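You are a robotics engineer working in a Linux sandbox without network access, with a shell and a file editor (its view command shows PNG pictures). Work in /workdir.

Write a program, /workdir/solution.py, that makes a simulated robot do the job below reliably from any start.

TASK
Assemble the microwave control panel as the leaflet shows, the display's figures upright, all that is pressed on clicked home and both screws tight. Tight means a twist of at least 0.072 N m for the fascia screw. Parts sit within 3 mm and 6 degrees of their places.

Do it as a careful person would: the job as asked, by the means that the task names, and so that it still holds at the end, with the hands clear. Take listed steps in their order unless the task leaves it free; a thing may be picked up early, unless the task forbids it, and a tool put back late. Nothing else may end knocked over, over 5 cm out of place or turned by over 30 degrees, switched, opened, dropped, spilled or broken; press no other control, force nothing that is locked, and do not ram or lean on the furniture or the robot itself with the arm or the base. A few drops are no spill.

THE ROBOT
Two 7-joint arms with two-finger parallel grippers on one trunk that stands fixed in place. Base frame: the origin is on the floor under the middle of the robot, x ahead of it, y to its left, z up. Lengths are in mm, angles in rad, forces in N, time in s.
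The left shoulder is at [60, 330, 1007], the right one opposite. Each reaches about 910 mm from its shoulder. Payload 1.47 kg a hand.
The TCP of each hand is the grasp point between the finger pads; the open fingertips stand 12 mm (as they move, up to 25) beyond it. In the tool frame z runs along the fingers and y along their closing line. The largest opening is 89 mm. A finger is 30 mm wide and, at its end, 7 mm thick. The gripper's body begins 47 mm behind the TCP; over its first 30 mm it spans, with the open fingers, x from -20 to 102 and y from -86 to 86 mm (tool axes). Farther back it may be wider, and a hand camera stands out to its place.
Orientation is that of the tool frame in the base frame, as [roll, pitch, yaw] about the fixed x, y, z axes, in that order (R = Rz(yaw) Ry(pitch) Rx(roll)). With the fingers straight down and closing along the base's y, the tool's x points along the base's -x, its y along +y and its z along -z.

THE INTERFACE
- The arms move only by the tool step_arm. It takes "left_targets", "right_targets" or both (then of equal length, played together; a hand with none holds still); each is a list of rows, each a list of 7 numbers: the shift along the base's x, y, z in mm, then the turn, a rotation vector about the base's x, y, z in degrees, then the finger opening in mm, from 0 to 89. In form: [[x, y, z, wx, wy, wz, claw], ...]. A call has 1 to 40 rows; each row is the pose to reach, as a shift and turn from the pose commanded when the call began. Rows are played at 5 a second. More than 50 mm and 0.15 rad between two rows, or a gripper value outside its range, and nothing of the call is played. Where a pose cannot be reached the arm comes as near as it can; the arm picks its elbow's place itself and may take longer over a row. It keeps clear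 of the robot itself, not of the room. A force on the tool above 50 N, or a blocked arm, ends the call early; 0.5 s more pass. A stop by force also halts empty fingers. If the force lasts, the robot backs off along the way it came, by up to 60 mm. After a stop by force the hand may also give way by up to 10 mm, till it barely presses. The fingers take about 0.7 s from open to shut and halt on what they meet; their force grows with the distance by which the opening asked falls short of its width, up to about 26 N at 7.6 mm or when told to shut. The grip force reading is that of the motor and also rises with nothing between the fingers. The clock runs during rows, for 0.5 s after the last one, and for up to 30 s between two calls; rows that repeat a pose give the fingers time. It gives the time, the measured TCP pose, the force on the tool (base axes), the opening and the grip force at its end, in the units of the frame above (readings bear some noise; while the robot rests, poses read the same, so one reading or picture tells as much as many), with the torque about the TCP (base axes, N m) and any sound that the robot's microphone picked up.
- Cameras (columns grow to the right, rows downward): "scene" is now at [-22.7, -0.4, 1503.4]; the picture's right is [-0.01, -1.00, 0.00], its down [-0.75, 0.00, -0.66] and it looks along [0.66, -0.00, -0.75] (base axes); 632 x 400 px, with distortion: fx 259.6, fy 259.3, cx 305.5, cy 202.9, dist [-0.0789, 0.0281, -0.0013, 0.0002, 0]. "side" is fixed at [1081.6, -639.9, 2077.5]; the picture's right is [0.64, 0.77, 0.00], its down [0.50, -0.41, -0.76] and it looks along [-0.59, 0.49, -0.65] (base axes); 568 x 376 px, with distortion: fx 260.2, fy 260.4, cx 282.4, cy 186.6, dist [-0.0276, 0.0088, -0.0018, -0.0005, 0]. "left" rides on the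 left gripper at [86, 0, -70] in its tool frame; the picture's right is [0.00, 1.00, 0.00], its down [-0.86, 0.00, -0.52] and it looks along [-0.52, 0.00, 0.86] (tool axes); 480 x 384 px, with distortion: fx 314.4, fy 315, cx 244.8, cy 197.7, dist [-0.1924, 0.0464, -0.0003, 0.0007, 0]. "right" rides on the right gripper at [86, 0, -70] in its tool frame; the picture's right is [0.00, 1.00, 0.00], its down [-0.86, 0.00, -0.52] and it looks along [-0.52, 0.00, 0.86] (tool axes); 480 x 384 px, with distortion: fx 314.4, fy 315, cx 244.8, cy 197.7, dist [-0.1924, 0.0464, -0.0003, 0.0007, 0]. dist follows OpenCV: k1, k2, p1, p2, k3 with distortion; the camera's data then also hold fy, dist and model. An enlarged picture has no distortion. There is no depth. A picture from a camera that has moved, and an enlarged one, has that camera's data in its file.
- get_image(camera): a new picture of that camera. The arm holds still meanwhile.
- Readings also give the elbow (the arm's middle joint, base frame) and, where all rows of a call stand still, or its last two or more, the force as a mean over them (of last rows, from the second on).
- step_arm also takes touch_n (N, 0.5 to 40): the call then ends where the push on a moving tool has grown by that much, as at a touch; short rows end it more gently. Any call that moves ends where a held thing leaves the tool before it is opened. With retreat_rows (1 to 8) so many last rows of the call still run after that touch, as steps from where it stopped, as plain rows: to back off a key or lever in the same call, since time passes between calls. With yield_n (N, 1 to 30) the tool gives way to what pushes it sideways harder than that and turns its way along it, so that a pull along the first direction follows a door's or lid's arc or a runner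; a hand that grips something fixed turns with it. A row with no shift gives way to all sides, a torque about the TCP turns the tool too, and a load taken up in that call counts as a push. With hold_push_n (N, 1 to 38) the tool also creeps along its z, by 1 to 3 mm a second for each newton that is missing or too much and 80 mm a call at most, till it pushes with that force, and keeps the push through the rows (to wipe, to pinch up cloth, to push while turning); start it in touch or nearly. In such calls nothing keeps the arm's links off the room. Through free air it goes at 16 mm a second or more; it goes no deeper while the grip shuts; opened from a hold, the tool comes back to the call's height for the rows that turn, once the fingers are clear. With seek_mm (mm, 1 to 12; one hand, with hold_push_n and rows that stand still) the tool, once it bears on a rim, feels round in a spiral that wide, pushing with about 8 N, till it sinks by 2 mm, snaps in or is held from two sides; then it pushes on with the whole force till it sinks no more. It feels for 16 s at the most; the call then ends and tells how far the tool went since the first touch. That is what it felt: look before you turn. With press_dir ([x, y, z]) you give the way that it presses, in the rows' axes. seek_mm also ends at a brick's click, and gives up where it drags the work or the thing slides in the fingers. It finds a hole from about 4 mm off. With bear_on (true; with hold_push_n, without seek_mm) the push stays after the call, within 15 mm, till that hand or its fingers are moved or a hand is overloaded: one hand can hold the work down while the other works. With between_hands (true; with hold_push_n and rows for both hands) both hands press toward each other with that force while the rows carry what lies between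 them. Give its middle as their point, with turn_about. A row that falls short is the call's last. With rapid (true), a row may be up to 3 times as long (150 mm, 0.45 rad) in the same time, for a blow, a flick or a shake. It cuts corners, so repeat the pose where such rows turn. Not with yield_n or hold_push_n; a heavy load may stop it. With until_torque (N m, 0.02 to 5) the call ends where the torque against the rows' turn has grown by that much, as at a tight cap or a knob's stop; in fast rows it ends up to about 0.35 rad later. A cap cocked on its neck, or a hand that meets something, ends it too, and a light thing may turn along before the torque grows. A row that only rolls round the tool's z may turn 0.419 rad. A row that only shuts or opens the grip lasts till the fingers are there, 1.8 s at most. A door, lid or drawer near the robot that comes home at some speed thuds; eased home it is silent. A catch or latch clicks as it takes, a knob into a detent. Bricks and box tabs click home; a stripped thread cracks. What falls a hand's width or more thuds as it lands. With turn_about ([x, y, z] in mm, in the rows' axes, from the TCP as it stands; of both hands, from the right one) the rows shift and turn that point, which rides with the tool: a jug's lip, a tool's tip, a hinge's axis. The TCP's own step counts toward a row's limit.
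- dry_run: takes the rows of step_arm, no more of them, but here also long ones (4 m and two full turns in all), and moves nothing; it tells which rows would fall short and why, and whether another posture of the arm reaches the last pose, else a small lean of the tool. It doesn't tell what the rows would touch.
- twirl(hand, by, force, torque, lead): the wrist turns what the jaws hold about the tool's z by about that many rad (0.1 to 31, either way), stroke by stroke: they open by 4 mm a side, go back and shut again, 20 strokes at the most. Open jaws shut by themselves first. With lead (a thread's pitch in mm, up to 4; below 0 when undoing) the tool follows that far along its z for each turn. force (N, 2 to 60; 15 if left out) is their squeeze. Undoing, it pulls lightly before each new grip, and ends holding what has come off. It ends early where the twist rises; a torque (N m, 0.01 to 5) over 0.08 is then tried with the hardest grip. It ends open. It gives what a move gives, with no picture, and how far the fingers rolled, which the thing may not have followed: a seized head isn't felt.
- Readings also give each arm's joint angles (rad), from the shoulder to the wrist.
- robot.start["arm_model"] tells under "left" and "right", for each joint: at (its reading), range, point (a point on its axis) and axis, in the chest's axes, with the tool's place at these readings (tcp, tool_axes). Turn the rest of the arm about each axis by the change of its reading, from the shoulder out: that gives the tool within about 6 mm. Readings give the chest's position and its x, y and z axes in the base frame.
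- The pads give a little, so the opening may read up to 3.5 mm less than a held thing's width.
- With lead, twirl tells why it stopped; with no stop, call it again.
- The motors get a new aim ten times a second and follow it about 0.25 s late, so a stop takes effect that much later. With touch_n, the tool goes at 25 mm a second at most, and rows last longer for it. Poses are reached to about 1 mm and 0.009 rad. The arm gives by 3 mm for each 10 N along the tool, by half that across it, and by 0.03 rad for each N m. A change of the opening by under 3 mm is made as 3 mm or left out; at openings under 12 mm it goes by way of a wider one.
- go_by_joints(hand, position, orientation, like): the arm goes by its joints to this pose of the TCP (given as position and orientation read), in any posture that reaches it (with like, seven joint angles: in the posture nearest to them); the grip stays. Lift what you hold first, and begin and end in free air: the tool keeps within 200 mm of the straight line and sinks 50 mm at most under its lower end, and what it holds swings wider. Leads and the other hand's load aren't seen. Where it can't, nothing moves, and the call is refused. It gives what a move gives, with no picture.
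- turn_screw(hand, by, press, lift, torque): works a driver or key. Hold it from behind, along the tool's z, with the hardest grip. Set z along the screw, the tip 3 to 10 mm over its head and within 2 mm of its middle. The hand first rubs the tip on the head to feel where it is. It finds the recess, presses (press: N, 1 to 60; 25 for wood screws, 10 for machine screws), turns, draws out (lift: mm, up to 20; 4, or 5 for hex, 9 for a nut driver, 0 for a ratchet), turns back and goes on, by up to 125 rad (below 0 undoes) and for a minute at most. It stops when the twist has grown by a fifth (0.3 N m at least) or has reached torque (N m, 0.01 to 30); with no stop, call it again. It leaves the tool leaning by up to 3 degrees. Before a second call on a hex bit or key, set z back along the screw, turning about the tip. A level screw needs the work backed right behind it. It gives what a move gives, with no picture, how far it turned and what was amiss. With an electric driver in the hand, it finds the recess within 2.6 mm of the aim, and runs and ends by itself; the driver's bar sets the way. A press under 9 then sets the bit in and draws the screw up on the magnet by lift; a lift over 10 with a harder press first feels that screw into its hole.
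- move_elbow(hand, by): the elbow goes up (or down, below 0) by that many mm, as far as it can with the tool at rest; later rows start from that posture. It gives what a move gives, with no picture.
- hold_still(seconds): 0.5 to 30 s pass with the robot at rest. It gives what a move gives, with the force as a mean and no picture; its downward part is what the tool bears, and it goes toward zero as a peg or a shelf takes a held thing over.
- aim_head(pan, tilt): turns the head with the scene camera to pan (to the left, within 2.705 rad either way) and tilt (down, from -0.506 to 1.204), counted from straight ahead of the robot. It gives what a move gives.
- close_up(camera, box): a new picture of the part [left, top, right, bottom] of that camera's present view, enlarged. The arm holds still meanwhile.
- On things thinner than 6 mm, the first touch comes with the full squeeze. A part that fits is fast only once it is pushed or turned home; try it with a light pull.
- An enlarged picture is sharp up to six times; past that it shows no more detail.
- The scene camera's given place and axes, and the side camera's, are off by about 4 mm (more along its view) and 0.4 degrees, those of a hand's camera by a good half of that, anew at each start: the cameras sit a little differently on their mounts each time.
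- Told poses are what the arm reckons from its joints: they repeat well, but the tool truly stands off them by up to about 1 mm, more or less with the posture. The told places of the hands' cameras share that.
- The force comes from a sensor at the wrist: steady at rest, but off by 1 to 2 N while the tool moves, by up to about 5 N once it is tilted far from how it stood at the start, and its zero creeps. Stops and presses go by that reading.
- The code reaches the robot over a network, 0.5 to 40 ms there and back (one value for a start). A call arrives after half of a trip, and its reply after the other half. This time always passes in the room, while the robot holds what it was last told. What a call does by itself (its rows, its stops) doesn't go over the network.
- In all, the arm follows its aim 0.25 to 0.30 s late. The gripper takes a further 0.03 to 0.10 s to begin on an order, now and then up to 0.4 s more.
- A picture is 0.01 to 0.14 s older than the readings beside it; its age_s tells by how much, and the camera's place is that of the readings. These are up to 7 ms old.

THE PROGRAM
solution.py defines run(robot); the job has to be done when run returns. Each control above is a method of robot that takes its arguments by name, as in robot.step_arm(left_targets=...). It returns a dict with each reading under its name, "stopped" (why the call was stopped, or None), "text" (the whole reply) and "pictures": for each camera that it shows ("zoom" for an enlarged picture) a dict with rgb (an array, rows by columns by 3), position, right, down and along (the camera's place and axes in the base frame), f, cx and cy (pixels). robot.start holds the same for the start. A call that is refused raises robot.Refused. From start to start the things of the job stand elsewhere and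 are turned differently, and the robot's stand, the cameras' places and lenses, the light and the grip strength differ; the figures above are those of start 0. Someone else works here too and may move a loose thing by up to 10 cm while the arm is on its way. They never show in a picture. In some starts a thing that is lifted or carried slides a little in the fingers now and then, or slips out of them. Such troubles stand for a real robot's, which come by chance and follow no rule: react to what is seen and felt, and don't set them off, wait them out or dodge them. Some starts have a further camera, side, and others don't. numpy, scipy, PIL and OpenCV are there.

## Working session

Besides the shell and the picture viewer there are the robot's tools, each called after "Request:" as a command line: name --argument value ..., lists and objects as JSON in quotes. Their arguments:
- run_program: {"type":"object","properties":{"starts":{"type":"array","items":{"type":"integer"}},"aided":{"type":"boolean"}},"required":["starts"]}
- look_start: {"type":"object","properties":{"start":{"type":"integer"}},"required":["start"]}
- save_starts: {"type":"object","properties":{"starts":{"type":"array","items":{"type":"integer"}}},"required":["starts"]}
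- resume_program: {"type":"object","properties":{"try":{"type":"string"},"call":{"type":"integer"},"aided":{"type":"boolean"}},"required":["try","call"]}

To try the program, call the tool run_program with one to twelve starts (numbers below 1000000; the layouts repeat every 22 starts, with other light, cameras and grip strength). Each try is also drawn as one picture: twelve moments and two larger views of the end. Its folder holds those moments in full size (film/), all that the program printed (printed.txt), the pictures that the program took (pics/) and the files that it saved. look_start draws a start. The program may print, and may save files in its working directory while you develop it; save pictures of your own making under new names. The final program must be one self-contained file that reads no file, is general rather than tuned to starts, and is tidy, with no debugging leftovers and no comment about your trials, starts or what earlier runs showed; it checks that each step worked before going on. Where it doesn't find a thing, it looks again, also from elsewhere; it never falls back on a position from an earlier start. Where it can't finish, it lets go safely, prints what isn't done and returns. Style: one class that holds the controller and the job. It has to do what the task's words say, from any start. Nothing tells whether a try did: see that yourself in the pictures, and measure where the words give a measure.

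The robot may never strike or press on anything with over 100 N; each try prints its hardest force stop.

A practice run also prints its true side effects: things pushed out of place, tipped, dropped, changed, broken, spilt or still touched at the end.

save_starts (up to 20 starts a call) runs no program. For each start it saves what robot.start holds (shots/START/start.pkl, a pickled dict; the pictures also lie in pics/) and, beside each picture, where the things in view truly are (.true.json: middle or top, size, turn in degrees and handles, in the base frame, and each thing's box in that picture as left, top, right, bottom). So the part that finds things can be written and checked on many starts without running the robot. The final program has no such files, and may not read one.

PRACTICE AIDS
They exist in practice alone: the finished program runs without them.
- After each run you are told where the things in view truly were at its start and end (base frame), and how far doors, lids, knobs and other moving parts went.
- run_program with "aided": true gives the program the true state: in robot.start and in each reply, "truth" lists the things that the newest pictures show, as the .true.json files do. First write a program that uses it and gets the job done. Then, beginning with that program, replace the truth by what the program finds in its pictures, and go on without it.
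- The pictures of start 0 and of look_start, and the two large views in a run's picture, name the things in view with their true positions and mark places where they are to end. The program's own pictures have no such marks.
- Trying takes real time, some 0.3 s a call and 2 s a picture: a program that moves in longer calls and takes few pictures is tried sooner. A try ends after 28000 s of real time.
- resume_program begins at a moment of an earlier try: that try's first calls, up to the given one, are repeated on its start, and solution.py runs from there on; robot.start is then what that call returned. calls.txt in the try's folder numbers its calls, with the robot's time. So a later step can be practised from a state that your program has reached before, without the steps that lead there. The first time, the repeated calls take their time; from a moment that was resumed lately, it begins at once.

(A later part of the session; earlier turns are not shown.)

```bash
cd /workdir; sed -n 1,420p src/main.py
```

```text
"""Assembles the microwave control panel with two arms and their hand cameras.

Lengths are in mm, angles in degrees and poses are 4 x 4 matrices. A part's frame lies in the middle
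of its underside, with u along it, v across it and z up.
"""
from contextlib import suppress
from itertools import product
from types import SimpleNamespace

import cv2
import numpy as np
from numpy.linalg import inv, norm
from scipy.optimize import linear_sum_assignment
from scipy.spatial.transform import Rotation


def shift(x=0.0, y=0.0, z=0.0):
    return motion([x, y, z, 0, 0, 0])


def spin(x=0.0, y=0.0, z=0.0):
    return motion([0, 0, 0, x, y, z])


def motion(six):
    """The pose of a shift and a rotation vector."""
    pose = np.eye(4)
    pose[:3, :3] = cv2.Rodrigues(np.radians(np.array(six[3:], float)))[0]
    pose[:3, 3] = six[:3]
    return pose


def change(start, end):
    """The shift and the rotation vector that lead from one pose to another."""
    turn = Rotation.from_matrix(end[:3, :3] @ start[:3, :3].T).as_rotvec(degrees=True)
    return np.r_[end[:3, 3] - start[:3, 3], turn]


def moved(pose, six):
    """The pose, shifted and turned about its own origin."""
    result = spin(*six[3:]) @ pose
    result[:3, 3] = pose[:3, 3] + six[:3]
    return result


def carry(pose, points):
    return np.asarray(points, float) @ pose[:3, :3].T + pose[:3, 3]


def best(results):
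    """The one of several (thing, quality) pairs with the highest quality."""
    return max(results, key=lambda result: result[1])


def lie_of(pose):
    """The one of the ways to lie on the table that a pose comes nearest to."""
    return max(LIES, key=lambda lie: lie[2, :3] @ pose[2, :3])


def placed(shape, u, v, z):
    return [(a + u, b + v, c, d, low + z, high + z) for a, b, c, d, low, high in shape]


# A shape lists blocks as (u, v, half length, half width, bottom, top). A block without a width is
# round, and one without a height is a mark or a hole in a surface.
ENDS = (-1, 1)
STEMS = (-13, 13, 39, 65, 91)
SHAPES = {
    "housing": [(0, 0, 176, 36, 3.3, 10.9)]
    + [(158 * end, 0, 8.5, 24.5, 12, 36.3) for end in ENDS]
    + [(158 * end, 0, 6.45, 22.5, 39.2, 39.2) for end in ENDS]
    + [(158 * end, 0, 2.15, 0, 39.2, 39.2) for end in ENDS]
    + [(138 * end, 14, 2.1, 0, 16.3, 23) for end in ENDS],
    "board": [(0, 0, 146, 22, 0, 1.6), (-11.2, 8.35, 12.9, 10.35, 1.6, 19.3)]
    + [(138 * end, 14, 2.3, 0, 1.6, 1.6) for end in ENDS]
    + [(126 * end, 0, 6, 6, 1.6, 9.6) for end in ENDS]
    + [(126 * end, 0, 3, 0, 9.6, 34.3) for end in ENDS]
    + [(u, -12, 5, 5, 1.6, 5.6) for u in STEMS]
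    + [(u, -12, 2.4, 0, 5.6, 32.2) for u in STEMS]
    + [(u, 11, 5.3, 1.8, 1.6, 6.6) for u in (30.85, 68.6)]
    + [(-70, 0, 15.8, 1.9, 1.6, 6.1), (103.3, 12, 2.2, 0, 1.6, 6.6)],
    "fascia": [(0, 0, 170, 28, 0, 29.5), (-70, 0, 29.1, 13.1, 29.5, 29.5)]
    + [(158 * end, 0, 2.6, 0, 29.5, 29.5) for end in ENDS]
    + [(126 * end, 0, 3.95, 0, 29.5, 29.5) for end in ENDS]
    + [(u, -12, 3.46, 0, 29.5, 29.5) for u in STEMS]
    + [(u, 11.2, 7.9, 1.5, 29.5, 29.5) for u in STEMS],
    "display": [(0, 0, 27.9, 11.9, 0, 22.6)],
    "relay": [(0, 0, 9.9, 6.9, 0, 16.5)],
    "buzzer": [(0, 0, 6.9, 0, 0, 13.5), (0, 0, 1.2, 0, 13.5, 13.5)],
    "knob": [(0, 0, 14.8, 0, 0, 16.4), (0, 0, 12.45, 0, 16.6, 16.6)],
    "button": [(0, 0, 7.65, 0, 0, 11.45)],
    "screw": [(0, 0, 4.4, 0, 14, 16.8), (0, 0, 2.5, 0, 1.5, 14)],
    "screw's core": [(0, 0, 4.4, 0, 14, 17.2), (0, 0, 2.1, 0, 0.5, 14)],
    "block": [(0, 0, 35, 16, 0, 16)],
}
SOCKETS = {"display": (16.9, 3), "relay": (6.4, 2.9), "buzzer": (3.4, 0), "knob": (4.1, 0), "button": (3.4, 0)}

# Colours as (brightness, red over green, blue over green): logarithms, relative to the table's.
PALETTE = [
    ("table", 0, 0, 0), ("table", -0.22, 0, 0), ("dark", -0.6, -0.16, 0), ("dark", -1.1, -0.03, 0),
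    ("grey", 0.05, -0.2, 0), ("white", 0.6, -0.19, 0), ("wood", 0, 0.04, -0.37),
    ("orange", -0.15, 0.38, -0.7), ("orange", 0.1, 0.27, -0.35), ("yellow", 0.2, -0.05, -0.85),
    ("red", -0.15, 0.6, -0.03), ("green", -0.35, -0.65, -0.42), ("blue", -0.1, -0.43, 0.38),
    ("mint", -0.2, -0.55, -0.05), ("violet", -0.3, 0, 0.35),
]
TONE = np.float32([[0.1, 1, 0], [0.1, -1, -1], [0.1, 0, 1]])
BUTTONS = ("blue", "yellow", "white", "red", "green")


def kind(shape, colours, side, *, handle=0, floor=3.0, stands=0.0, symmetry=360, push=8, within=3.0):
    """A kind of part: on which side it is looked for first, which block the fingers take and how far
    above that block's foot they end, how high it stands, the turn that leaves it the same, and the
    push that has to bring it within some height of its seat."""
    return dict(shape=SHAPES[shape], colours=colours, side=side, handle=SHAPES[shape][handle], floor=floor,
                stands=stands, symmetry=symmetry, push=push, within=within, support=[], socket=SOCKETS.get(shape))


KINDS = {
    "housing": kind("housing", ("dark",), 0),
    "board": kind("board", ("green", "mint", "yellow"), 0, handle=1, floor=5.5, stands=10, push=4),
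    "fascia": kind("fascia", ("grey", "white"), 0),
    "block": kind("block", ("wood",), -1, symmetry=180),
    "screw": kind("screw", ("grey", "white", "dark"), -1, floor=-3.2, stands=8, symmetry=15, push=4),
    "display": kind("display", ("dark", "grey", "white", "mint"), 1, push=16),
    "relay": kind("relay", ("orange",), 1, symmetry=180),
    "buzzer": kind("buzzer", ("dark", "grey"), 1, symmetry=15),
    "knob": kind("knob", ("dark", "grey", "white"), 1, symmetry=15, within=5),
    **{colour + " button": kind("button", (colour,), -1, symmetry=15, within=4) for colour in BUTTONS},
}


def new_part(name):
    return SimpleNamespace(name=name, pose=None, hints=[], **KINDS[name])


# Where the parts belong, in the housing's frame.
BOARD_SEAT = (0, 0, 16)
BOARD_PARTS = {(-70, 0, 17.6): "display", (103.3, 12, 17.6): "buzzer",
               (30.85, 11, 17.6): "relay", (68.6, 11, 17.6): "relay"}
FASCIA_SEAT = (0, 0, 12)
FASCIA_TOP = 41.5
SCREW_SEATS = {"left": (-158, 0, 32.3), "right": (158, 0, 32.3)}
BUTTON_SEATS = [(u, -12, 43) for u in STEMS]
KNOB_SEATS = [(126 * end, 0, 43.7) for end in ENDS]
BLOCK_HOLES = (-18, 18)
SCREW_TURNS = 7
TIGHT = 0.085

SIDE = {"left": 1, "right": -1}
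OTHER = {"left": "right", "right": "left"}
DOWN = [0, 0, -1]
TABLE = 740.0
CRUISE = 885.0
REACH = 640.0
FINGERS_DOWN = spin(z=90) @ spin(x=180)
LOOKING_DOWN = spin(y=-36) @ spin(x=180)
EITHER_WAY = (spin(), spin(z=180))
LIES = (spin(), spin(x=90), spin(x=90) @ spin(z=90), spin(x=180), spin(x=80))
UPRIGHT, ON_SIDE, ON_END, ON_TOP, ON_RIM = LIES
FALLEN_SCREW = shift(z=4.6) @ ON_RIM @ shift(z=-15.4)
LOOKOUTS = [("left", 570, 320), ("left", 570, 30), ("right", 570, -250),
            ("right", 640, -60), ("left", 660, 220), ("right", 660, -330), ("left", 520, 420)]
MAP = np.stack(np.meshgrid(np.arange(440, 1000, 2.0), np.arange(-640, 640, 2.0), indexing="ij"), -1)
FLAT = (20, 20, 2, 0, 0, 20)
ON_TABLE = (20, 20, 0, 0, 0, 20)
LENS_SLACK = np.array([2.5, 2.5, 4, 0.25, 0.25, 0.25, 0.005])
TRIES = 5


class PanelAssembler:
    """The robot's controller and the job. A step that did not work raises RuntimeError."""

    def __init__(self, robot):
        self.robot, self.state = robot, dict(robot.start)
        self.troubles = (RuntimeError, ValueError, cv2.error, robot.Refused)
        self.aim = {hand: self.pose(hand) for hand in SIDE}
        self.claw = {hand: min(89.0, self.state[hand + "_opening"]) for hand in SIDE}
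        self.optics = {hand: robot.start["pictures"][hand] for hand in SIDE}
        self.mount = {}
        for hand, picture in self.optics.items():
            camera = shift(*picture["position"])
            camera[:3, :3] = Rotation.from_matrix(
                np.c_[picture["right"], picture["down"], picture["along"]]).as_matrix()
            self.mount[hand] = inv(self.aim[hand]) @ camera
        self.lens = {hand: np.zeros(7) for hand in SIDE}
        self.clicks = 0
        self.held = {}
        self.fallen = set()
        self.clicked = False
        self.panel = new_part("housing")
        self.names = {BOARD_SEAT: "board", **BOARD_PARTS, **dict.fromkeys(SCREW_SEATS.values(), "screw"),
                      **dict.fromkeys(KNOB_SEATS, "knob")}

    # Moving

    def call(self, control, **arguments):
        reply = getattr(self.robot, control)(**arguments)
        self.state.update(reply)
        self.clicks += any(sound in str(reply.get("heard")) for sound in ("snap", "click"))
        return reply

    def pose(self, hand):
        pose = shift(*self.state[hand + "_position"])
        pose[:3, :3] = Rotation.from_euler("xyz", self.state[hand + "_orientation"]).as_matrix()
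        return pose

    def force(self, hand):
        return np.array(self.state[hand + "_ft_force"], float)

    def play(self, paths, **options):
        """Plays a list of poses for each hand and returns why it stopped early, if it did."""
        rows = {hand + "_targets": [[*change(self.aim[hand], pose).tolist(), float(self.claw[hand])] for pose in path]
                for hand, path in paths.items()}
        stopped = self.call("step_arm", **rows, **options)["stopped"]
        pressing = "hold_push_n" in options
        for hand, path in paths.items():
            if len(paths) == 1 and not pressing and norm(change(path[-1], self.pose(hand))[:3]) > 8:
                stopped = stopped or "the hand fell short"
            self.aim[hand] = self.pose(hand) if stopped or pressing else path[-1]
        if self.held and "left the tool" in str(stopped):
            raise RuntimeError("the part slipped out of the fingers")
        return stopped

    @staticmethod
    def way(start, end, step, count=1):
        """Poses on the straight way between two, at most a step apart."""
        six = change(start, end)
        count = max(count, int(np.ceil(max(norm(six[:3]) / step, norm(six[3:]) / 8))))
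        return [moved(start, six * index / count) for index in range(1, count + 1)]

    def glide(self, hand, goal, step=30, **options):
        return self.play({hand: self.way(self.aim[hand], goal, step)}, **options)

    def rise(self, hand, height, step=15):
        self.glide(hand, shift(z=height) @ self.aim[hand], step)

    def grip(self, hand, opening):
        if opening != self.claw[hand]:
            self.claw[hand] = opening
            self.play({hand: [self.aim[hand]] * 2})
        return self.state[hand + "_opening"]

    def roll(self, hand, centre, angle):
        """Rolls the hand about its own axis to an angle from the centre pose."""
        now = inv(centre) @ self.aim[hand]
        angles = np.linspace(np.degrees(np.arctan2(now[1, 0], now[0, 0])), angle, 10)
        self.play({hand: [centre @ spin(z=angle) for angle in angles]})

    def downward(self, hand):
        """The way to press for a straight push: somewhat inward, as the loaded arm bends outward."""
        inward = (60, 330 * SIDE[hand]) - self.aim[hand][:2, 3]
        return [*(0.35 * inward / norm(inward)).tolist(), -1]

    def push(self, hand, force):
        """Presses what is held down with this force, giving way sideways, and eases off again."""
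        for newtons in (force, 2)[:1 + (force > 5)]:
            self.play({hand: [self.aim[hand]] * 10}, hold_push_n=newtons, press_dir=DOWN, yield_n=1)

    def press(self, hand):
        """Presses straight down, harder and harder till something clicks, and eases off again."""
        free, clicks = self.force(hand), self.clicks
        for newtons in (14, 20, 26, 32, 37, 37):
            relief = shift(*(self.force(hand) - free)[:2] / 6)
            self.play({hand: [relief @ self.aim[hand]] * 8}, hold_push_n=newtons, press_dir=self.downward(hand))
            if self.clicks > clicks:
                break
        self.play({hand: [self.aim[hand]] * 8}, hold_push_n=2, press_dir=self.downward(hand))

    @staticmethod
    def stretch(hand, pose):
        """How far the wrist's centre is from the shoulder with the tool at this pose."""
        arm = carry(pose, (0, 0, -247)) - (60, 330 * SIDE[hand], 1007)
        along = arm @ pose[:3, 2]
        return np.hypot(along, norm(arm - along * pose[:3, 2]) - 76)

    @staticmethod
    def twist(hand, pose):
        """How far the hand's camera is turned from facing away from the shoulder."""
        arm = complex(pose[0, 3] - 60, pose[1, 3] - 330 * SIDE[hand])
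        return np.angle(complex(-pose[1, 1], pose[0, 1]) / arm, deg=True)

    def reachable(self, hand, pose):
        return abs(self.twist(hand, pose)) < 125 and all(
            self.stretch(hand, shift(z=height) @ pose) < REACH for height in (0, 45))

    def overhead(self, hand, pose):
        """The pose raised to a height fit for travel, and drawn in as far as the arm needs."""
        pose = shift(z=max(0, CRUISE - pose[2, 3])) @ pose
        while self.stretch(hand, pose) > REACH:
            inward = (60, 330 * SIDE[hand]) - pose[:2, 3]
            pose = shift(*4 * inward / norm(inward)) @ pose
        return pose

    def posture(self, hand, goal):
        """Joint angles that reach the pose with the elbow up."""
        model = self.robot.start["arm_model"][hand]
        limits = np.array(model["range"]) + (0.12, -0.12)
        home = shift(*model["tcp"])
        home[:3, :3] = Rotation.from_matrix(np.array(model["tool_axes"]).T).as_matrix()
        bearing = np.arctan2(goal[1, 3] - 330 * SIDE[hand], goal[0, 3] - 60)
        angles = np.array([-SIDE[hand] * bearing, 0.5, 0, 1.5, 0, 1.0, SIDE[hand] * np.radians(self.twist(hand, goal))])
        for _ in range(60):
            link, points, axes = shift(*self.state["chest position"]), [], []
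            for point, axis, turn in zip(np.array(model["point"]), np.array(model["axis"]), angles - model["at"]):
                points.append(carry(link, point)), axes.append(link[:3, :3] @ axis)
                link = link @ shift(*point) @ spin(*np.degrees(turn) * axis) @ shift(*-point)
            error = change(link @ home, goal) * (1, 1, 1, 3.5, 3.5, 3.5)
            if norm(error) < 0.1:
                break
            slopes = np.c_[np.cross(axes, carry(link, home[:3, 3]) - points), 200 * np.array(axes)].T
            step = slopes.T @ np.linalg.solve(slopes @ slopes.T + 25 * np.eye(6), error)
            angles = np.clip(angles + step * min(1, 0.3 / abs(step).max()), *limits.T)
        return angles.tolist()

    def leap(self, hand, goal):
        """Moves the arm by its joints, through free air."""
        stopped = self.call("go_by_joints", hand=hand, position=goal[:3, 3].tolist(), like=self.posture(hand, goal),
                            orientation=Rotation.from_matrix(goal[:3, :3]).as_euler("xyz").tolist())["stopped"]
        self.aim[hand] = self.pose(hand) if stopped else goal
        if stopped:
            raise RuntimeError(f"the {hand} arm stopped on its way: {stopped}")

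    def swing(self, hand, goal):
        """Takes the hand to the place over the goal, high above everything on the table."""
        if self.aim[hand][2, 3] < CRUISE - 5:
            self.glide(hand, self.overhead(hand, self.aim[hand]))
        goal = self.overhead(hand, goal)
        if abs(change(self.aim[hand], goal)).max() > 0.1:
            try:
                self.leap(hand, goal)
            except self.robot.Refused:
                self.leap(hand, shift(520, 200 * SIDE[hand], 950) @ spin(x=180))
                self.leap(hand, goal)

    def park(self, hand):
        self.swing(hand, shift(430, 480 * SIDE[hand], 1000) @ spin(x=180))

    def travel(self, hand, goal):
        self.park(OTHER[hand])
        self.swing(hand, goal)

    # Seeing

    def look(self, hand, focus=None, radius=None):
        """A picture without distortion of a ball around the focus, or of all that the camera sees."""
        optics, lens = self.optics[hand], self.lens[hand]
        size = np.array(optics["rgb"].shape[1::-1], float)
        middle = half = size / 2
        if focus is not None:
            local = carry(inv(self.pose(hand) @ self.mount[hand]), focus)
            slope = local[:2] / local[2]
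            bend = 1 + optics["dist"][0] * (slope @ slope) + optics["dist"][1] * (slope @ slope) ** 2
            half = size * np.clip(radius * optics["f"] / local[2] / size[1], 1 / 12, 1 / 2)
            middle = np.clip(optics["f"] * bend * slope + (optics["cx"], optics["cy"]), half, size - half)
        box = np.r_[middle - half, middle + half].tolist()
        picture = self.call("close_up", camera=hand, box=box)["pictures"]["zoom"]
        image = picture["rgb"].astype(np.float32)
        image *= 140 / np.percentile(image.mean(2), 90)
        tool, gap = self.pose(hand), self.state[hand + "_opening"] / 2
        blockers = [([(0, (gap + 7) * end, 15, 7, -47, self.fingertips(2 * gap)) for end in ENDS], tool)]
        if hand in self.held:
            blockers.append((self.held[hand].shape, tool @ self.held[hand].in_hand))
        return SimpleNamespace(image=cv2.GaussianBlur(image, (0, 0), 0.5 if half[0] > 150 else 1.0), tool=tool,
                               camera=tool @ self.mount[hand] @ motion(lens[:6]), f=picture["f"] * (1 + lens[6]),
                               centre=np.array([picture["cx"], picture["cy"]]), blockers=blockers, jolt=np.zeros(3))

    def facing(self, hand, focus, distance, axes):
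        """The pose with these axes from which the hand's camera looks at the focus."""
        camera = axes @ self.mount[hand]
        return shift(*(focus - distance * camera[:3, 2] - camera[:3, 3])) @ axes

    @staticmethod
    def project(view, camera, points):
        local = carry(inv(camera), points)
        return local[..., :2] / np.maximum(local[..., 2:], 1) * view.f + view.centre

    @staticmethod
    def sample(image, pixels):
        pixels = pixels.astype(np.float32)
        return cv2.remap(image, pixels[..., 0], pixels[..., 1], cv2.INTER_LINEAR)

    @staticmethod
    def outline(shape, eye):
        """Points on the edges of a shape as seen from the eye, and the edges' directions."""
        lines, rows = [], []
        for u, v, length, width, low, high in shape:
            if width:
                posts = [(u + i * length, v + j * width) for i, j in ((1, 1), (-1, 1), (-1, -1), (1, -1))]
                lines += [((*posts[i - 1], z), (*posts[i], z)) for i in range(4) for z in {low, high}]
            else:
                angle = np.linspace(0, 2 * np.pi, int(10 + 3 * length), endpoint=False)
                cos, sin = np.cos(angle), np.sin(angle)
                rows += [np.c_[u + length * cos, v + length * sin, z + 0 * cos, -sin, cos, 0 * cos]
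                         for z in {low, high}]
                way = complex(eye[0] - u, eye[1] - v)
                flanks = np.angle(way) + np.arccos(min(1, length / abs(way))) * np.array(ENDS)
                posts = np.c_[u + length * np.cos(flanks), v + length * np.sin(flanks)]
            lines += [((*post, low), (*post, high)) for post in posts if high - low > 3]
        for start, end in np.array(lines, float):
            size = norm(end - start)
            steps = np.linspace(0, 1, int(3 + size / (1.5 + size / 100)))[1:-1, None]
            rows.append(np.c_[start + steps * (end - start), (end - start) / size + 0 * steps])
        return np.hsplit(np.vstack(rows), 2)

    @staticmethod
    def hidden(shape, points, eye, give=0.12):
        """Which points the shape hides from the eye."""
        ray = eye - points + 1e-7
        result = np.zeros(len(points), bool)
        for u, v, length, width, low, high in shape:
            if high == low:
                continue
            first = ((u - length + give, v - (width or length) + give, low + give) - points) / ray
            second = ((u + length - give, v + (width or length) - give, high - give) - points) / ray
            near, far = np.minimum(first, second).max(1), np.maximum(first, second).min(1)
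            if not width:
                offset, flat = points[:, :2] - (u, v), (ray[:, :2] ** 2).sum(1)
                middle = -(offset * ray[:, :2]).sum(1) / flat
                half = middle ** 2 - ((offset ** 2).sum(1) - (length - give) ** 2) / flat
                half = np.sqrt(np.maximum(half, 0))
```

```bash
cd /workdir; sed -n 420,820p src/main.py
```

```text
                half = np.sqrt(np.maximum(half, 0))
                near, far = np.maximum(near, middle - half), np.minimum(far, middle + half)
            result |= (far > np.maximum(near, 0)) & (near < 1)
        return result

    def visible(self, view, shape, pose):
        """The camera in the part's frame, and the edge points that it sees with their directions."""
        camera = inv(pose) @ view.camera
        eye = camera[:3, 3]
        points, along = self.outline(shape, eye)
        pixels = self.project(view, camera, points)
        across = np.cross(along, points - eye)
        keep = (pixels > 8).all(1) & (pixels < np.array(view.image.shape[1::-1]) - 8).all(1)
        keep &= norm(across, axis=1) > 0.25 * norm(points - eye, axis=1)
        keep[keep] = ~self.hidden(shape, points[keep], eye)
        for blocker, place in view.blockers:
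            local = inv(place) @ pose
            keep[keep] = ~self.hidden(blocker, carry(local, points[keep]), carry(local, eye), -1)
        return camera, points[keep], along[keep], across[keep] / norm(across[keep], axis=1)[:, None]

    def search(self, shape, pose, views, span, twist):
        """Shifts and turns the pose over a grid till the shape's edges lie best on the pictures'."""
        step = max(0.75, span / 10)
        steps = np.arange(-round(span / step), round(span / step) + 1) * step
        lie = lie_of(pose)
        offsets = carry(inv(lie), list(product(steps, steps, [0])))
        seen = [(view, *self.visible(view, shape, pose)) for view in views]
        cloud = np.vstack([entry[2] for entry in seen])
        if len(cloud) < 12:
            return pose
        pivot = cloud.mean(0)
        count = int(np.radians(twist) * norm(cloud - pivot, axis=1).max() / (1.5 * step))
        turns = [shift(*pivot) @ spin(*angle * lie[2, :3]) @ shift(*-pivot)
                 for angle in np.arange(-count, count + 1) * twist / max(count, 1)]
        score = np.zeros((len(turns), len(offsets)))
        for view, camera, points, along, _ in seen:
            if not len(points):
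                continue
            points, along = points[::1 + len(cloud) // 500], along[::1 + len(cloud) // 500]
            zoom = min(1, 1.7 / step * norm(points.mean(0) - camera[:3, 3]) / view.f)
            image = cv2.resize(view.image, None, fx=zoom, fy=zoom, interpolation=cv2.INTER_AREA)
            slope = (cv2.Sobel(image, -1, 1, 0) + 1j * cv2.Sobel(image, -1, 0, 1)) / 8
            field = (slope ** 2).sum(2) / ((abs(slope) ** 2).sum(2) + 12)
            field = cv2.GaussianBlur(np.dstack([field.real, field.imag]), (0, 0), 0.8)
            for row, turn in zip(score, turns):
                pixels = self.project(view, camera, carry(turn, points))
                way = (self.project(view, camera, carry(turn, points + along)) - pixels) @ (1, 1j)
                way = (way / abs(way)) ** 2
                pixels = self.project(view, camera, (carry(turn, points) + offsets[:, None]).reshape(-1, 3))
                found = self.sample(field, (pixels.reshape(len(offsets), -1, 2) + 0.5) * zoom - 0.5)
                row -= found[..., 0] @ way.real + found[..., 1] @ way.imag
        turn, offset = np.unravel_index(score.argmax(), score.shape)
        return pose @ shift(*offsets[offset]) @ turns[turn]

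    def edges(self, view, shape, pose, window):
        """For each visible edge point: how far off the picture's edge lies, and how clear it is."""
        camera, points, along, across = self.visible(view, shape, pose)
        if not len(points):
            return camera, points, across, np.zeros(0), np.zeros(0)
        pixel = norm(points - camera[:3, 3], axis=1).mean() / view.f
        window = max(window, 2.5 * pixel)
        step = max(0.6 * pixel, 0.08)
        reach = np.arange(-int(window / step) - 2, int(window / step) + 3) * step
        probes = points[:, None] + reach[:, None] * across[:, None]
        profile = sum(self.sample(view.image, self.project(view, camera, probes + side * along[:, None]))
                      for side in (-0.4, 0, 0.4)) / 3
        slope = norm(profile[:, 2:] - profile[:, :-2], axis=2) / (2 * step) * max(pixel, 0.15)
        before, here, after = slope[:, :-2], slope[:, 1:-1], slope[:, 2:]
        peaks = here * ((here >= before) & (here > after))
        index = np.argmax(np.sqrt(peaks) * np.exp(-0.7 * (reach[2:-2] / window) ** 2), 1)
        before, here, after, peaks = (values[np.arange(len(index)), index] for values in (before, here, after, peaks))
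        fraction = np.clip(0.5 * (before - after) / np.minimum(before - 2 * here + after, -1e-6), -1, 1)
        return camera, points, across, reach[2:-2][index] + step * fraction, np.clip((peaks - 1) / 3, 0, 1)

    def fit(self, shape, pose, views, slack=FLAT, lens=None, pivot=np.eye(4)):
        """Refines a pose on the pictures' edges, and the camera's own errors if a lens is given.

        Slack tells how far the pose may stray along and about the pivot's axes. Returns the pose and
        the share of the edges that were found, in the free direction where that share is least.
        """
        spread = np.r_[slack, LENS_SLACK * (lens is not None), [0.15 * (len(views) > 1)] * 3 * len(views)]
        state = np.concatenate([np.zeros(13)] + [view.jolt for view in views])
        for window in (2.5, 1.6, 1, 0.7, 0.7):
            rows, gaps, clear = [], [], []
            for index, view in enumerate(views):
                jolt = slice(13 + 3 * index, 16 + 3 * index)
                view = SimpleNamespace(**vars(view))
                view.camera = view.camera @ motion(state[6:12]) @ shift(*state[jolt])
                view.f *= 1 + state[12]
                trial = pose @ pivot @ motion(state[:6]) @ inv(pivot)
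                camera, points, across, gap, strength = self.edges(view, shape, trial, window)
                local, normal = carry(inv(camera), points), across @ camera[:3, :3]
                points, across = carry(inv(pivot), points), across @ pivot[:3, :3]
                row = np.zeros((len(points), len(state)))
                row[:, :13] = np.c_[across, np.radians(np.cross(points, across)), -normal,
                                    -np.radians(np.cross(local, normal)), (normal * local)[:, :2].sum(1)]
                row[:, jolt] = -normal
                rows.append(row), gaps.append(gap), clear.append(strength)
            rows, gaps, clear = np.vstack(rows), np.concatenate(gaps), np.concatenate(clear)
            if len(gaps) < 12:
                return pose, 0.0
            gaps, scaled = gaps + rows @ state, rows * spread
            for _ in range(3):
                weight = 6 * clear / (1 + ((gaps - rows @ state) / (0.45 * window)) ** 2) ** 2
                normal = scaled.T * weight
                state = spread * np.linalg.solve(normal @ scaled + np.eye(len(state)), normal @ gaps)
        if lens is not None:
            lens += state[6:13]
        angles = np.arange(8 if slack[1] >= slack[0] else 1) * np.pi / 8
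        ways = (rows[:, :2] @ [np.cos(angles), np.sin(angles)]) ** 2
        found = clear * (abs(gaps - rows @ state) < 0.45)
        return pose @ pivot @ motion(state[:6]) @ inv(pivot), float((found @ ways / (ways.sum(0) + 1)).min())

    def match(self, shape, pose, views, span=8, twist=0, slack=FLAT):
        return self.fit(shape, self.search(shape, pose, views, span, twist), views, slack, pivot=inv(lie_of(pose)))

    def chart(self, view, height):
        """Names the colour of each cell of a map of the table, seen at this height above it."""
        pixels = self.project(view, view.camera, np.dstack([MAP, np.full(MAP.shape[:2], TABLE + height)]))
        seen = self.sample(np.ones(view.image.shape[:2], np.float32), pixels) > 0.99
        tone = np.log(self.sample(view.image, pixels) + 4) @ TONE
        tone -= np.median(tone[seen & (abs(MAP - (690, 20)) < (190, 460)).all(2)], 0)
        bare = (seen & (norm(tone, axis=2) < 0.1)).astype(np.float32)[..., None]
        blurred = cv2.blur(np.dstack([tone * bare, bare]), (41, 41))
        tone -= blurred[..., :3] / (blurred[..., 3:] + 0.02)
        samples = np.array([entry[1:] for entry in PALETTE]) * (0.3, 1, 1)
        nearest = (2 * tone @ samples.T - (samples ** 2).sum(1)).argmax(2)
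        return np.where(seen, np.array([entry[0] for entry in PALETTE])[nearest], "")

    def candidates(self, view, shape, colours, count):
        """Poses where a patch of the part's size and colours lies on the table, likeliest first."""
        _, _, length, width, _, height = shape[0]
        names = self.chart(view, 0.75 * height)
        inside, ground = np.isin(names, colours).astype(np.float32), (names == "table").astype(np.float32)
        size = int(length / 2 + 12)
        cells = 2.0 * np.stack(np.mgrid[-size:size + 1, -size:size + 1], -1)
        yaws = np.arange(-180, 0, min(10, 450 / length)) if width else [-90]
        scores = []
        for yaw in yaws:
            local = cells @ spin(z=yaw)[:2, :2]
            outside = (abs(local) - (length, width)).max(2) if width else norm(local, axis=2) - length
            core, rim = outside < -1, (outside > 2 + 0.15 * height) & (outside < 7 + 0.15 * height)
            scores.append(cv2.filter2D(inside, -1, core / core.sum())
                          * cv2.filter2D(0.5 * (1 - inside + ground), -1, rim / rim.sum()))
        peaks, poses = np.max(scores, 0), []
        while len(poses) < count and peaks.max() > 0.3:
            cell = np.unravel_index(peaks.argmax(), peaks.shape)
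            yaw = yaws[np.argmax([score[cell] for score in scores])]
            poses.append(shift(*MAP[cell], TABLE) @ spin(z=yaw))
            peaks[norm(MAP - MAP[cell], axis=2) < length + 10] = 0
        return poses

    def silhouette(self, view, shape, poses):
        """The one of the poses that, once shifted over the table, best covers a grey patch, and how well."""
        tone = np.log(cv2.GaussianBlur(view.image, (0, 0), 1.5) + 4) @ TONE
        _, red, blue = np.moveaxis(tone - np.percentile(tone, 70, (0, 1)), 2, 0)
        grey, fits = np.float32(np.clip(-10 * red - 0.4, 0, 1) * (blue > -0.45)), []
        for pose in poses:
            mask, camera = np.zeros_like(grey), inv(pose) @ view.camera
            for block in shape:
                pixels = self.project(view, camera, self.outline([block], camera[:3, 3])[0])
                cv2.fillConvexPoly(mask, cv2.convexHull(np.int32(pixels)), 1)
            if not 0 < mask.sum() == mask[1:-1, 1:-1].sum():
                return pose, 0
            left, top, width, height = cv2.boundingRect(cv2.dilate(np.uint8(mask), np.ones((31, 31))))
            misfit, _, corner, _ = cv2.minMaxLoc(
                cv2.matchTemplate(grey, mask[top:top + height, left:left + width], cv2.TM_SQDIFF))
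            pixel = self.project(view, view.camera, pose[:3, 3]) + corner - (left, top)
            ray, drop = view.camera[:3, :3] @ np.r_[pixel - view.centre, view.f], (pose - view.camera)[:3, 3]
            fits.append((shift(*ray * drop[2] / ray[2] - drop) @ pose, max(0, 1 - misfit / mask.sum())))
        return best(fits)

    def legibility(self, view, pose):
        """How well the display's face shows its figures upright, if it lies in this pose."""
        text = cv2.putText(np.zeros((120, 400), np.uint8), "12:00", (10, 100), cv2.FONT_HERSHEY_SIMPLEX, 4, 255, 12)
        left, top, width, height = cv2.boundingRect(text)
        text = cv2.resize(text[top:top + height, left:left + width], (76, 22), interpolation=cv2.INTER_AREA)
        v, u = np.mgrid[11:-11.1:-0.5, -26:26.1:0.5]
        cells = carry(pose, np.dstack([u, v, np.full(u.shape, SHAPES["display"][0][5])]))
        face = self.sample(view.image, self.project(view, view.camera, cells))[..., 1:].mean(2)
        face, text = (ink - cv2.GaussianBlur(ink, (0, 0), 4) for ink in (face, np.float32(np.pad(text, 3))))
        return cv2.matchTemplate(face, text, cv2.TM_CCOEFF_NORMED).max()

    # Finding

    def find(self, part):
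        """Looks for a part from one lookout after another, and maps the free room around it."""
        inspect = self.inspect_long if part.shape[0][2] > 100 else self.inspect_small
        inspect, count = (self.inspect_screw, 8) if part.name == "screw" else (inspect, 3)
        for hand, x, y in sorted(LOOKOUTS[:3], key=lambda spot: abs(spot[2] - 300 * part.side)) + LOOKOUTS[3:]:
            self.travel(hand, self.facing(hand, np.array([x, y, TABLE]), 480, LOOKING_DOWN))
            if hand not in self.held:
                self.grip(hand, 89)
            overview = self.look(hand)
            guesses = self.candidates(overview, part.shape, part.colours, 2 * count)
            guesses = [guess for guess in guesses if part is self.panel or not self.covers(self.panel, guess)]
            for guess in part.hints + guesses[:count]:
                pose, quality = inspect(hand, part, shift(z=part.stands) @ guess)
                if quality > 0.45:
                    part.pose, part.room = pose, self.room(overview, part.shape, self.middle(part, pose))
                    return part
        raise RuntimeError(f"the {part.name} is nowhere to be seen")

    def inspect_long(self, hand, part, guess):
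        """The pose of a long part near a guess, from three close pictures, and how well it fits."""
        _, _, length, _, _, height = part.shape[0]
        views = [self.look(hand, carry(guess, (u * length, 0, height)), 62) for u in (-0.8, 0, 0.8)]
        slack = (20, 20, 4, 0, 0, 20)
        pose, _ = best(self.match(part.shape, guess @ turn, views, 22, 3, slack) for turn in EITHER_WAY)
        pose, quality = best(self.fit(part.shape, pose @ turn, views, slack) for turn in EITHER_WAY)
        return shift(z=guess[2, 3] - pose[2, 3]) @ pose, quality

    def inspect_small(self, hand, part, guess):
        """The pose of a small part near a guess, and how well it fits. One that has fallen may lie any way."""
        _, _, length, width, _, height = part.shape[0]
        part.view = self.look(hand, carry(guess, (0, 0, height / 2)), 25 + 0.9 * length)
        fallen, fits = part.name in self.fallen and part.socket, []
        for lie, turn in product(LIES[:3 if fallen else 1], (0,) if length > 20 else (0, 90)):
            pose = guess @ spin(z=turn) @ shift(z=self.halves(part, lie)[2]) @ lie @ shift(z=-height / 2)
            twist = 14 if length > 20 else 45 * bool(width or lie is not UPRIGHT)
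            fits.append(self.match(part.shape, pose, [part.view], 11, twist, ON_TABLE))
        pose, quality = best(fits)
        if quality > 0.45 and lie_of(pose) is UPRIGHT:
            flipped = pose @ shift(z=height) @ ON_TOP
            if fallen and self.fit([(0, 0, *part.socket, 0, 0)], flipped, [part.view], (0.5, 0.5, 0, 0, 0, 0))[1] > 0.5:
                return flipped, quality
            if part.name == "display":
                return best((pose @ turn, self.legibility(part.view, pose @ turn)) for turn in EITHER_WAY)
        return pose, quality

    def inspect_screw(self, hand, screw, guess):
        """The pose of a fallen screw near a guess, on its block or on the table, and how well it fits."""
        view = self.look(hand, guess[:3, 3], 45)
        lies = [UPRIGHT, shift(z=17.2) @ ON_TOP] + [spin(z=turn) @ FALLEN_SCREW for turn in range(0, 360, 5)]
        for level in (screw.block.shape[0][5], 0):
            place = shift(*guess[:2, 3], TABLE + level)
            pose, quality = self.silhouette(view, SHAPES["screw's core"], [place @ lie for lie in lies])
            if self.covers(screw.block, self.middle(screw, pose)):
                break
        u, v, _ = carry(inv(screw.block.pose), pose[:3, 3])
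        in_hole = lie_of(pose) is not ON_RIM and np.hypot(abs(u) - BLOCK_HOLES[1], v) < 7
        return pose, 0 if in_hole or self.covers(self.panel, pose) else quality ** 2

    @staticmethod
    def halves(part, lie):
        """Half the length, width and height of a part that lies this way."""
        _, _, length, width, _, height = part.shape[0]
        return abs(lie[:3, :3]) @ (length, width or length, height / 2)

    @staticmethod
    def middle(part, pose):
        """The level frame in the middle of a part, however it lies."""
        return pose @ shift(z=part.shape[0][5] / 2) @ inv(lie_of(pose))

    def find_screw(self):
        """Finds the block, and a screw that has fallen or else one that stands in it."""
        block, screw = self.find(new_part("block")), new_part("screw")
        if "screw" in self.fallen:
            screw.block, screw.hints = block, [block.pose]
            with suppress(RuntimeError):
                return self.find(screw)
        block.view.blockers.append((block.shape, block.pose))
        places = {u: block.pose @ shift(u, 0, screw.stands) for u in BLOCK_HOLES}
        u = max(places, key=lambda u: self.match(screw.shape, places[u], [block.view], 1, 0, (1, 1, 0, 0, 0, 0))[1])
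        screw.pose, screw.room, screw.support = places[u], block.room, placed(block.shape, -u, 0, -screw.stands)
        return screw

    @staticmethod
    def covers(part, pose):
        return (abs(carry(inv(part.pose), pose[:3, 3])[:2]) < part.shape[0][2:4]).all()

    def room(self, view, shape, pose):
        """How far each cell of the map is from anything but bare table and this part."""
        _, _, length, width, _, height = shape[0]
        local = (MAP - pose[:2, 3]) @ pose[:2, :2]
        outside = (abs(local) - (length, width)).max(2) if width else norm(local, axis=2) - length
        free = (self.chart(view, 12) == "table") | (outside < 3 + 0.3 * height)
        return 2 * cv2.distanceTransform(cv2.medianBlur(free.astype(np.uint8), 3), cv2.DIST_L2, 5)

    def locate(self, hand, shape, pose, hover, spots, radius):
        """Measures a thing around some spots on it, from two sides, on the way to the hovering pose."""
        self.swing(hand, hover @ spin(z=np.copysign(70, self.twist(hand, hover))))
        views = [self.look(hand, focus, radius) for focus in carry(pose, spots)]
        if self.glide(hand, hover):
            raise RuntimeError("the hand did not get to its place")
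        views += [self.look(hand, focus, radius) for focus in carry(pose, spots)]
        twist = 3 * bool(shape[0][3])
        pose, quality = best(self.match(shape, shift(z=height) @ pose, views, 8, twist) for height in (0, -2.5, 2.5))
        if quality < 0.4:
            raise RuntimeError("it is not where it was seen")
        return pose

    def calibrate(self, hand):
        """Learns how the hand's camera sits by looking at the housing's end from many sides."""
        side, views = SIDE[hand], []
        focus = carry(self.panel.pose, (-145 * side, 0, 25))
        for yaw, lean, distance in ((-90, (0, 0), 125), (0, (0, -25), 135), (0, (25 * side, 0), 135),
                                    (90, (0, 0), 125), (70, (0, 0), 230), (-70, (0, 0), 230)):
            self.travel(hand, shift(*focus) @ spin(*lean) @ spin(z=yaw) @ spin(x=180) @ shift(z=-distance))
            views.append(self.look(hand, focus, 46))
        pose = self.search(self.panel.shape, self.panel.pose, views, 10, 3)
        for view in views:
            view.jolt = (pose - self.search(self.panel.shape, pose, [view], 7, 0))[:3, 3] @ view.camera[:3, :3]
        lens = self.lens[hand].copy()
        pose, quality = self.fit(self.panel.shape, pose, views, FLAT, lens)
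        if quality < 0.62:
            raise RuntimeError(f"the {hand} camera's pictures of the housing do not agree")
        self.lens[hand], self.panel.pose = lens, pose

    # Planning a grip

    @staticmethod
    def fingertips(opening):
        """How far the fingertips stand beyond the grasp point."""
        return np.interp(opening, (0, 12, 20, 30, 45, 60, 75, 89), (24.2, 24.8, 25, 24.8, 23.3, 21.2, 17.5, 12))

    def finger_points(self, span, play):
        """Points on the lower fingers, in the tool's frame, opened by this much on each side."""
        return np.array([(x * min(1, 0.87 + back / 45), end * (span / 2 + y * (play + (7 if back < 10 else 14))),
                          self.fingertips(span) - back)
                         for x in np.linspace(-15, 15, 9) for y in (0, 0.25, 0.5, 0.75, 1) for end in ENDS
                         for back in (0, 5, 10, 15, 21, 28, 36)])

    @staticmethod
    def clearance(shape, points):
        """The least distance from the points to the shape's blocks."""
        least = 50.0
        for u, v, length, width, low, high in shape:
            flat = points[:, :2] - (u, v)
            flat = abs(flat) - (length, width) if width else norm(flat, axis=1)[:, None] - length
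            gaps = np.c_[flat, np.maximum(low - points[:, 2], points[:, 2] - high)]
            least = min(least, (norm(np.maximum(gaps, 0), axis=1) + np.minimum(gaps.max(1), 0)).min())
        return least

    def crowding(self, part, tool, span):
        """A cost for how near the open fingers come to the things around a part."""
        cells = (carry(tool, self.finger_points(span, 5))[:, :2] - MAP[0, 0]) / 2
        return 40 * np.clip(1 - self.sample(part.room, cells[None, :, ::-1]) / 6, 0, 1).mean()

    def grips(self, part):
        """All ways to hold a part, as (cost, tool's pose in the part's frame, width), cheapest first."""
        u, v, length, width, low, high = part.handle
        ways = []
        for turn, tilt, offset in product(range(0, 360, 90 if width else 15), range(0, 46, 4), (0, 4, 8)):
            span = 2 * (width if width and turn % 180 else length)
            height = part.floor + 13 * np.sin(np.radians(tilt))
            if height - offset * np.tan(np.radians(tilt)) < 0.6 * (high - low) - 2.2:
                tip = shift(u, v, low) @ spin(z=turn) @ shift(0, offset, height) @ spin(x=tilt)
                ways.append((0.15 * (tilt + offset), tip @ FINGERS_DOWN @ shift(z=-self.fingertips(span)), span))
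        return sorted(ways, key=lambda way: way[0])

    def plan(self, part, goal):
        """The best hand and grip for taking the part to the goal, or None."""
        chosen, least = None, np.inf
        rest = [block for block in part.shape if block != part.handle] if part.name == "board" else []
        for (cost, grip, span), hand in product(self.grips(part), SIDE):
            if cost >= least:
                break
            if not self.reachable(hand, goal @ grip):
                continue
            fingers = carry(grip, self.finger_points(span, 3))
            gap = min(self.clearance(rest, fingers),
                      self.clearance(self.panel.shape, carry(inv(self.panel.pose) @ goal, fingers)))
            cost += max(0, 2.5 - gap) ** 2 + abs(self.twist(hand, goal @ grip)) / 60
            if gap < 0 or cost >= least:
                continue
            for turn in range(0, 360, part.symmetry):
                tool = part.pose @ spin(z=turn) @ grip
                if self.reachable(hand, tool):
                    total = cost + self.crowding(part, tool, span) + abs(self.twist(hand, tool)) / 60
                    if total < least:
                        chosen, least = SimpleNamespace(hand=hand, grip=grip, span=span, turn=spin(z=turn)), total
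        return chosen

    def plan_press(self, shape, seat):
        """The best hand, and its pose in the panel's frame, for pressing on the part that was added last."""
        top, others, ways = shift(*seat) @ shift(z=shape[-1][5]), self.panel.shape[:-len(shape)], []
        for hand, turn, tilt in product(SIDE, range(0, 360, 30), range(0, 46, 5)):
            pose = top @ spin(z=turn) @ spin(x=tilt) @ FINGERS_DOWN @ shift(13 * bool(tilt), 0, -self.fingertips(0))
            tool = self.panel.pose @ pose
            if self.reachable(hand, tool):
                gap = self.clearance(others, carry(pose, self.finger_points(0, 0)))
                detour = norm(change(self.aim[hand], tool)[:3]) / 1000 + abs(self.twist(hand, tool)) / 60
                ways.append((0.15 * tilt + max(0, 6 - gap) ** 2 + detour, hand, pose))
        if not ways:
            raise RuntimeError("no hand reaches the part")
        return min(ways, key=lambda way: way[0])[1:]

    # Handling a part with one hand

    def pick(self, part, plan):
        hand = plan.hand
        self.park(OTHER[hand])
        self.grip(hand, plan.span + 10)
        hover, height = shift(z=45) @ part.pose @ plan.turn @ plan.grip, part.pose[2, 3]
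        part.pose = self.locate(hand, part.shape + part.support, part.pose, hover, [(0, 0, 12)],
                                22 + 0.7 * part.shape[0][2]) @ plan.turn
        goal = shift(z=max(0, height - 0.5 - part.pose[2, 3])) @ part.pose @ plan.grip
        above = shift(z=40) @ goal
        if part.name == "screw" and lie_of(part.pose) is not UPRIGHT:
            self.lower(hand, goal, 6)
```

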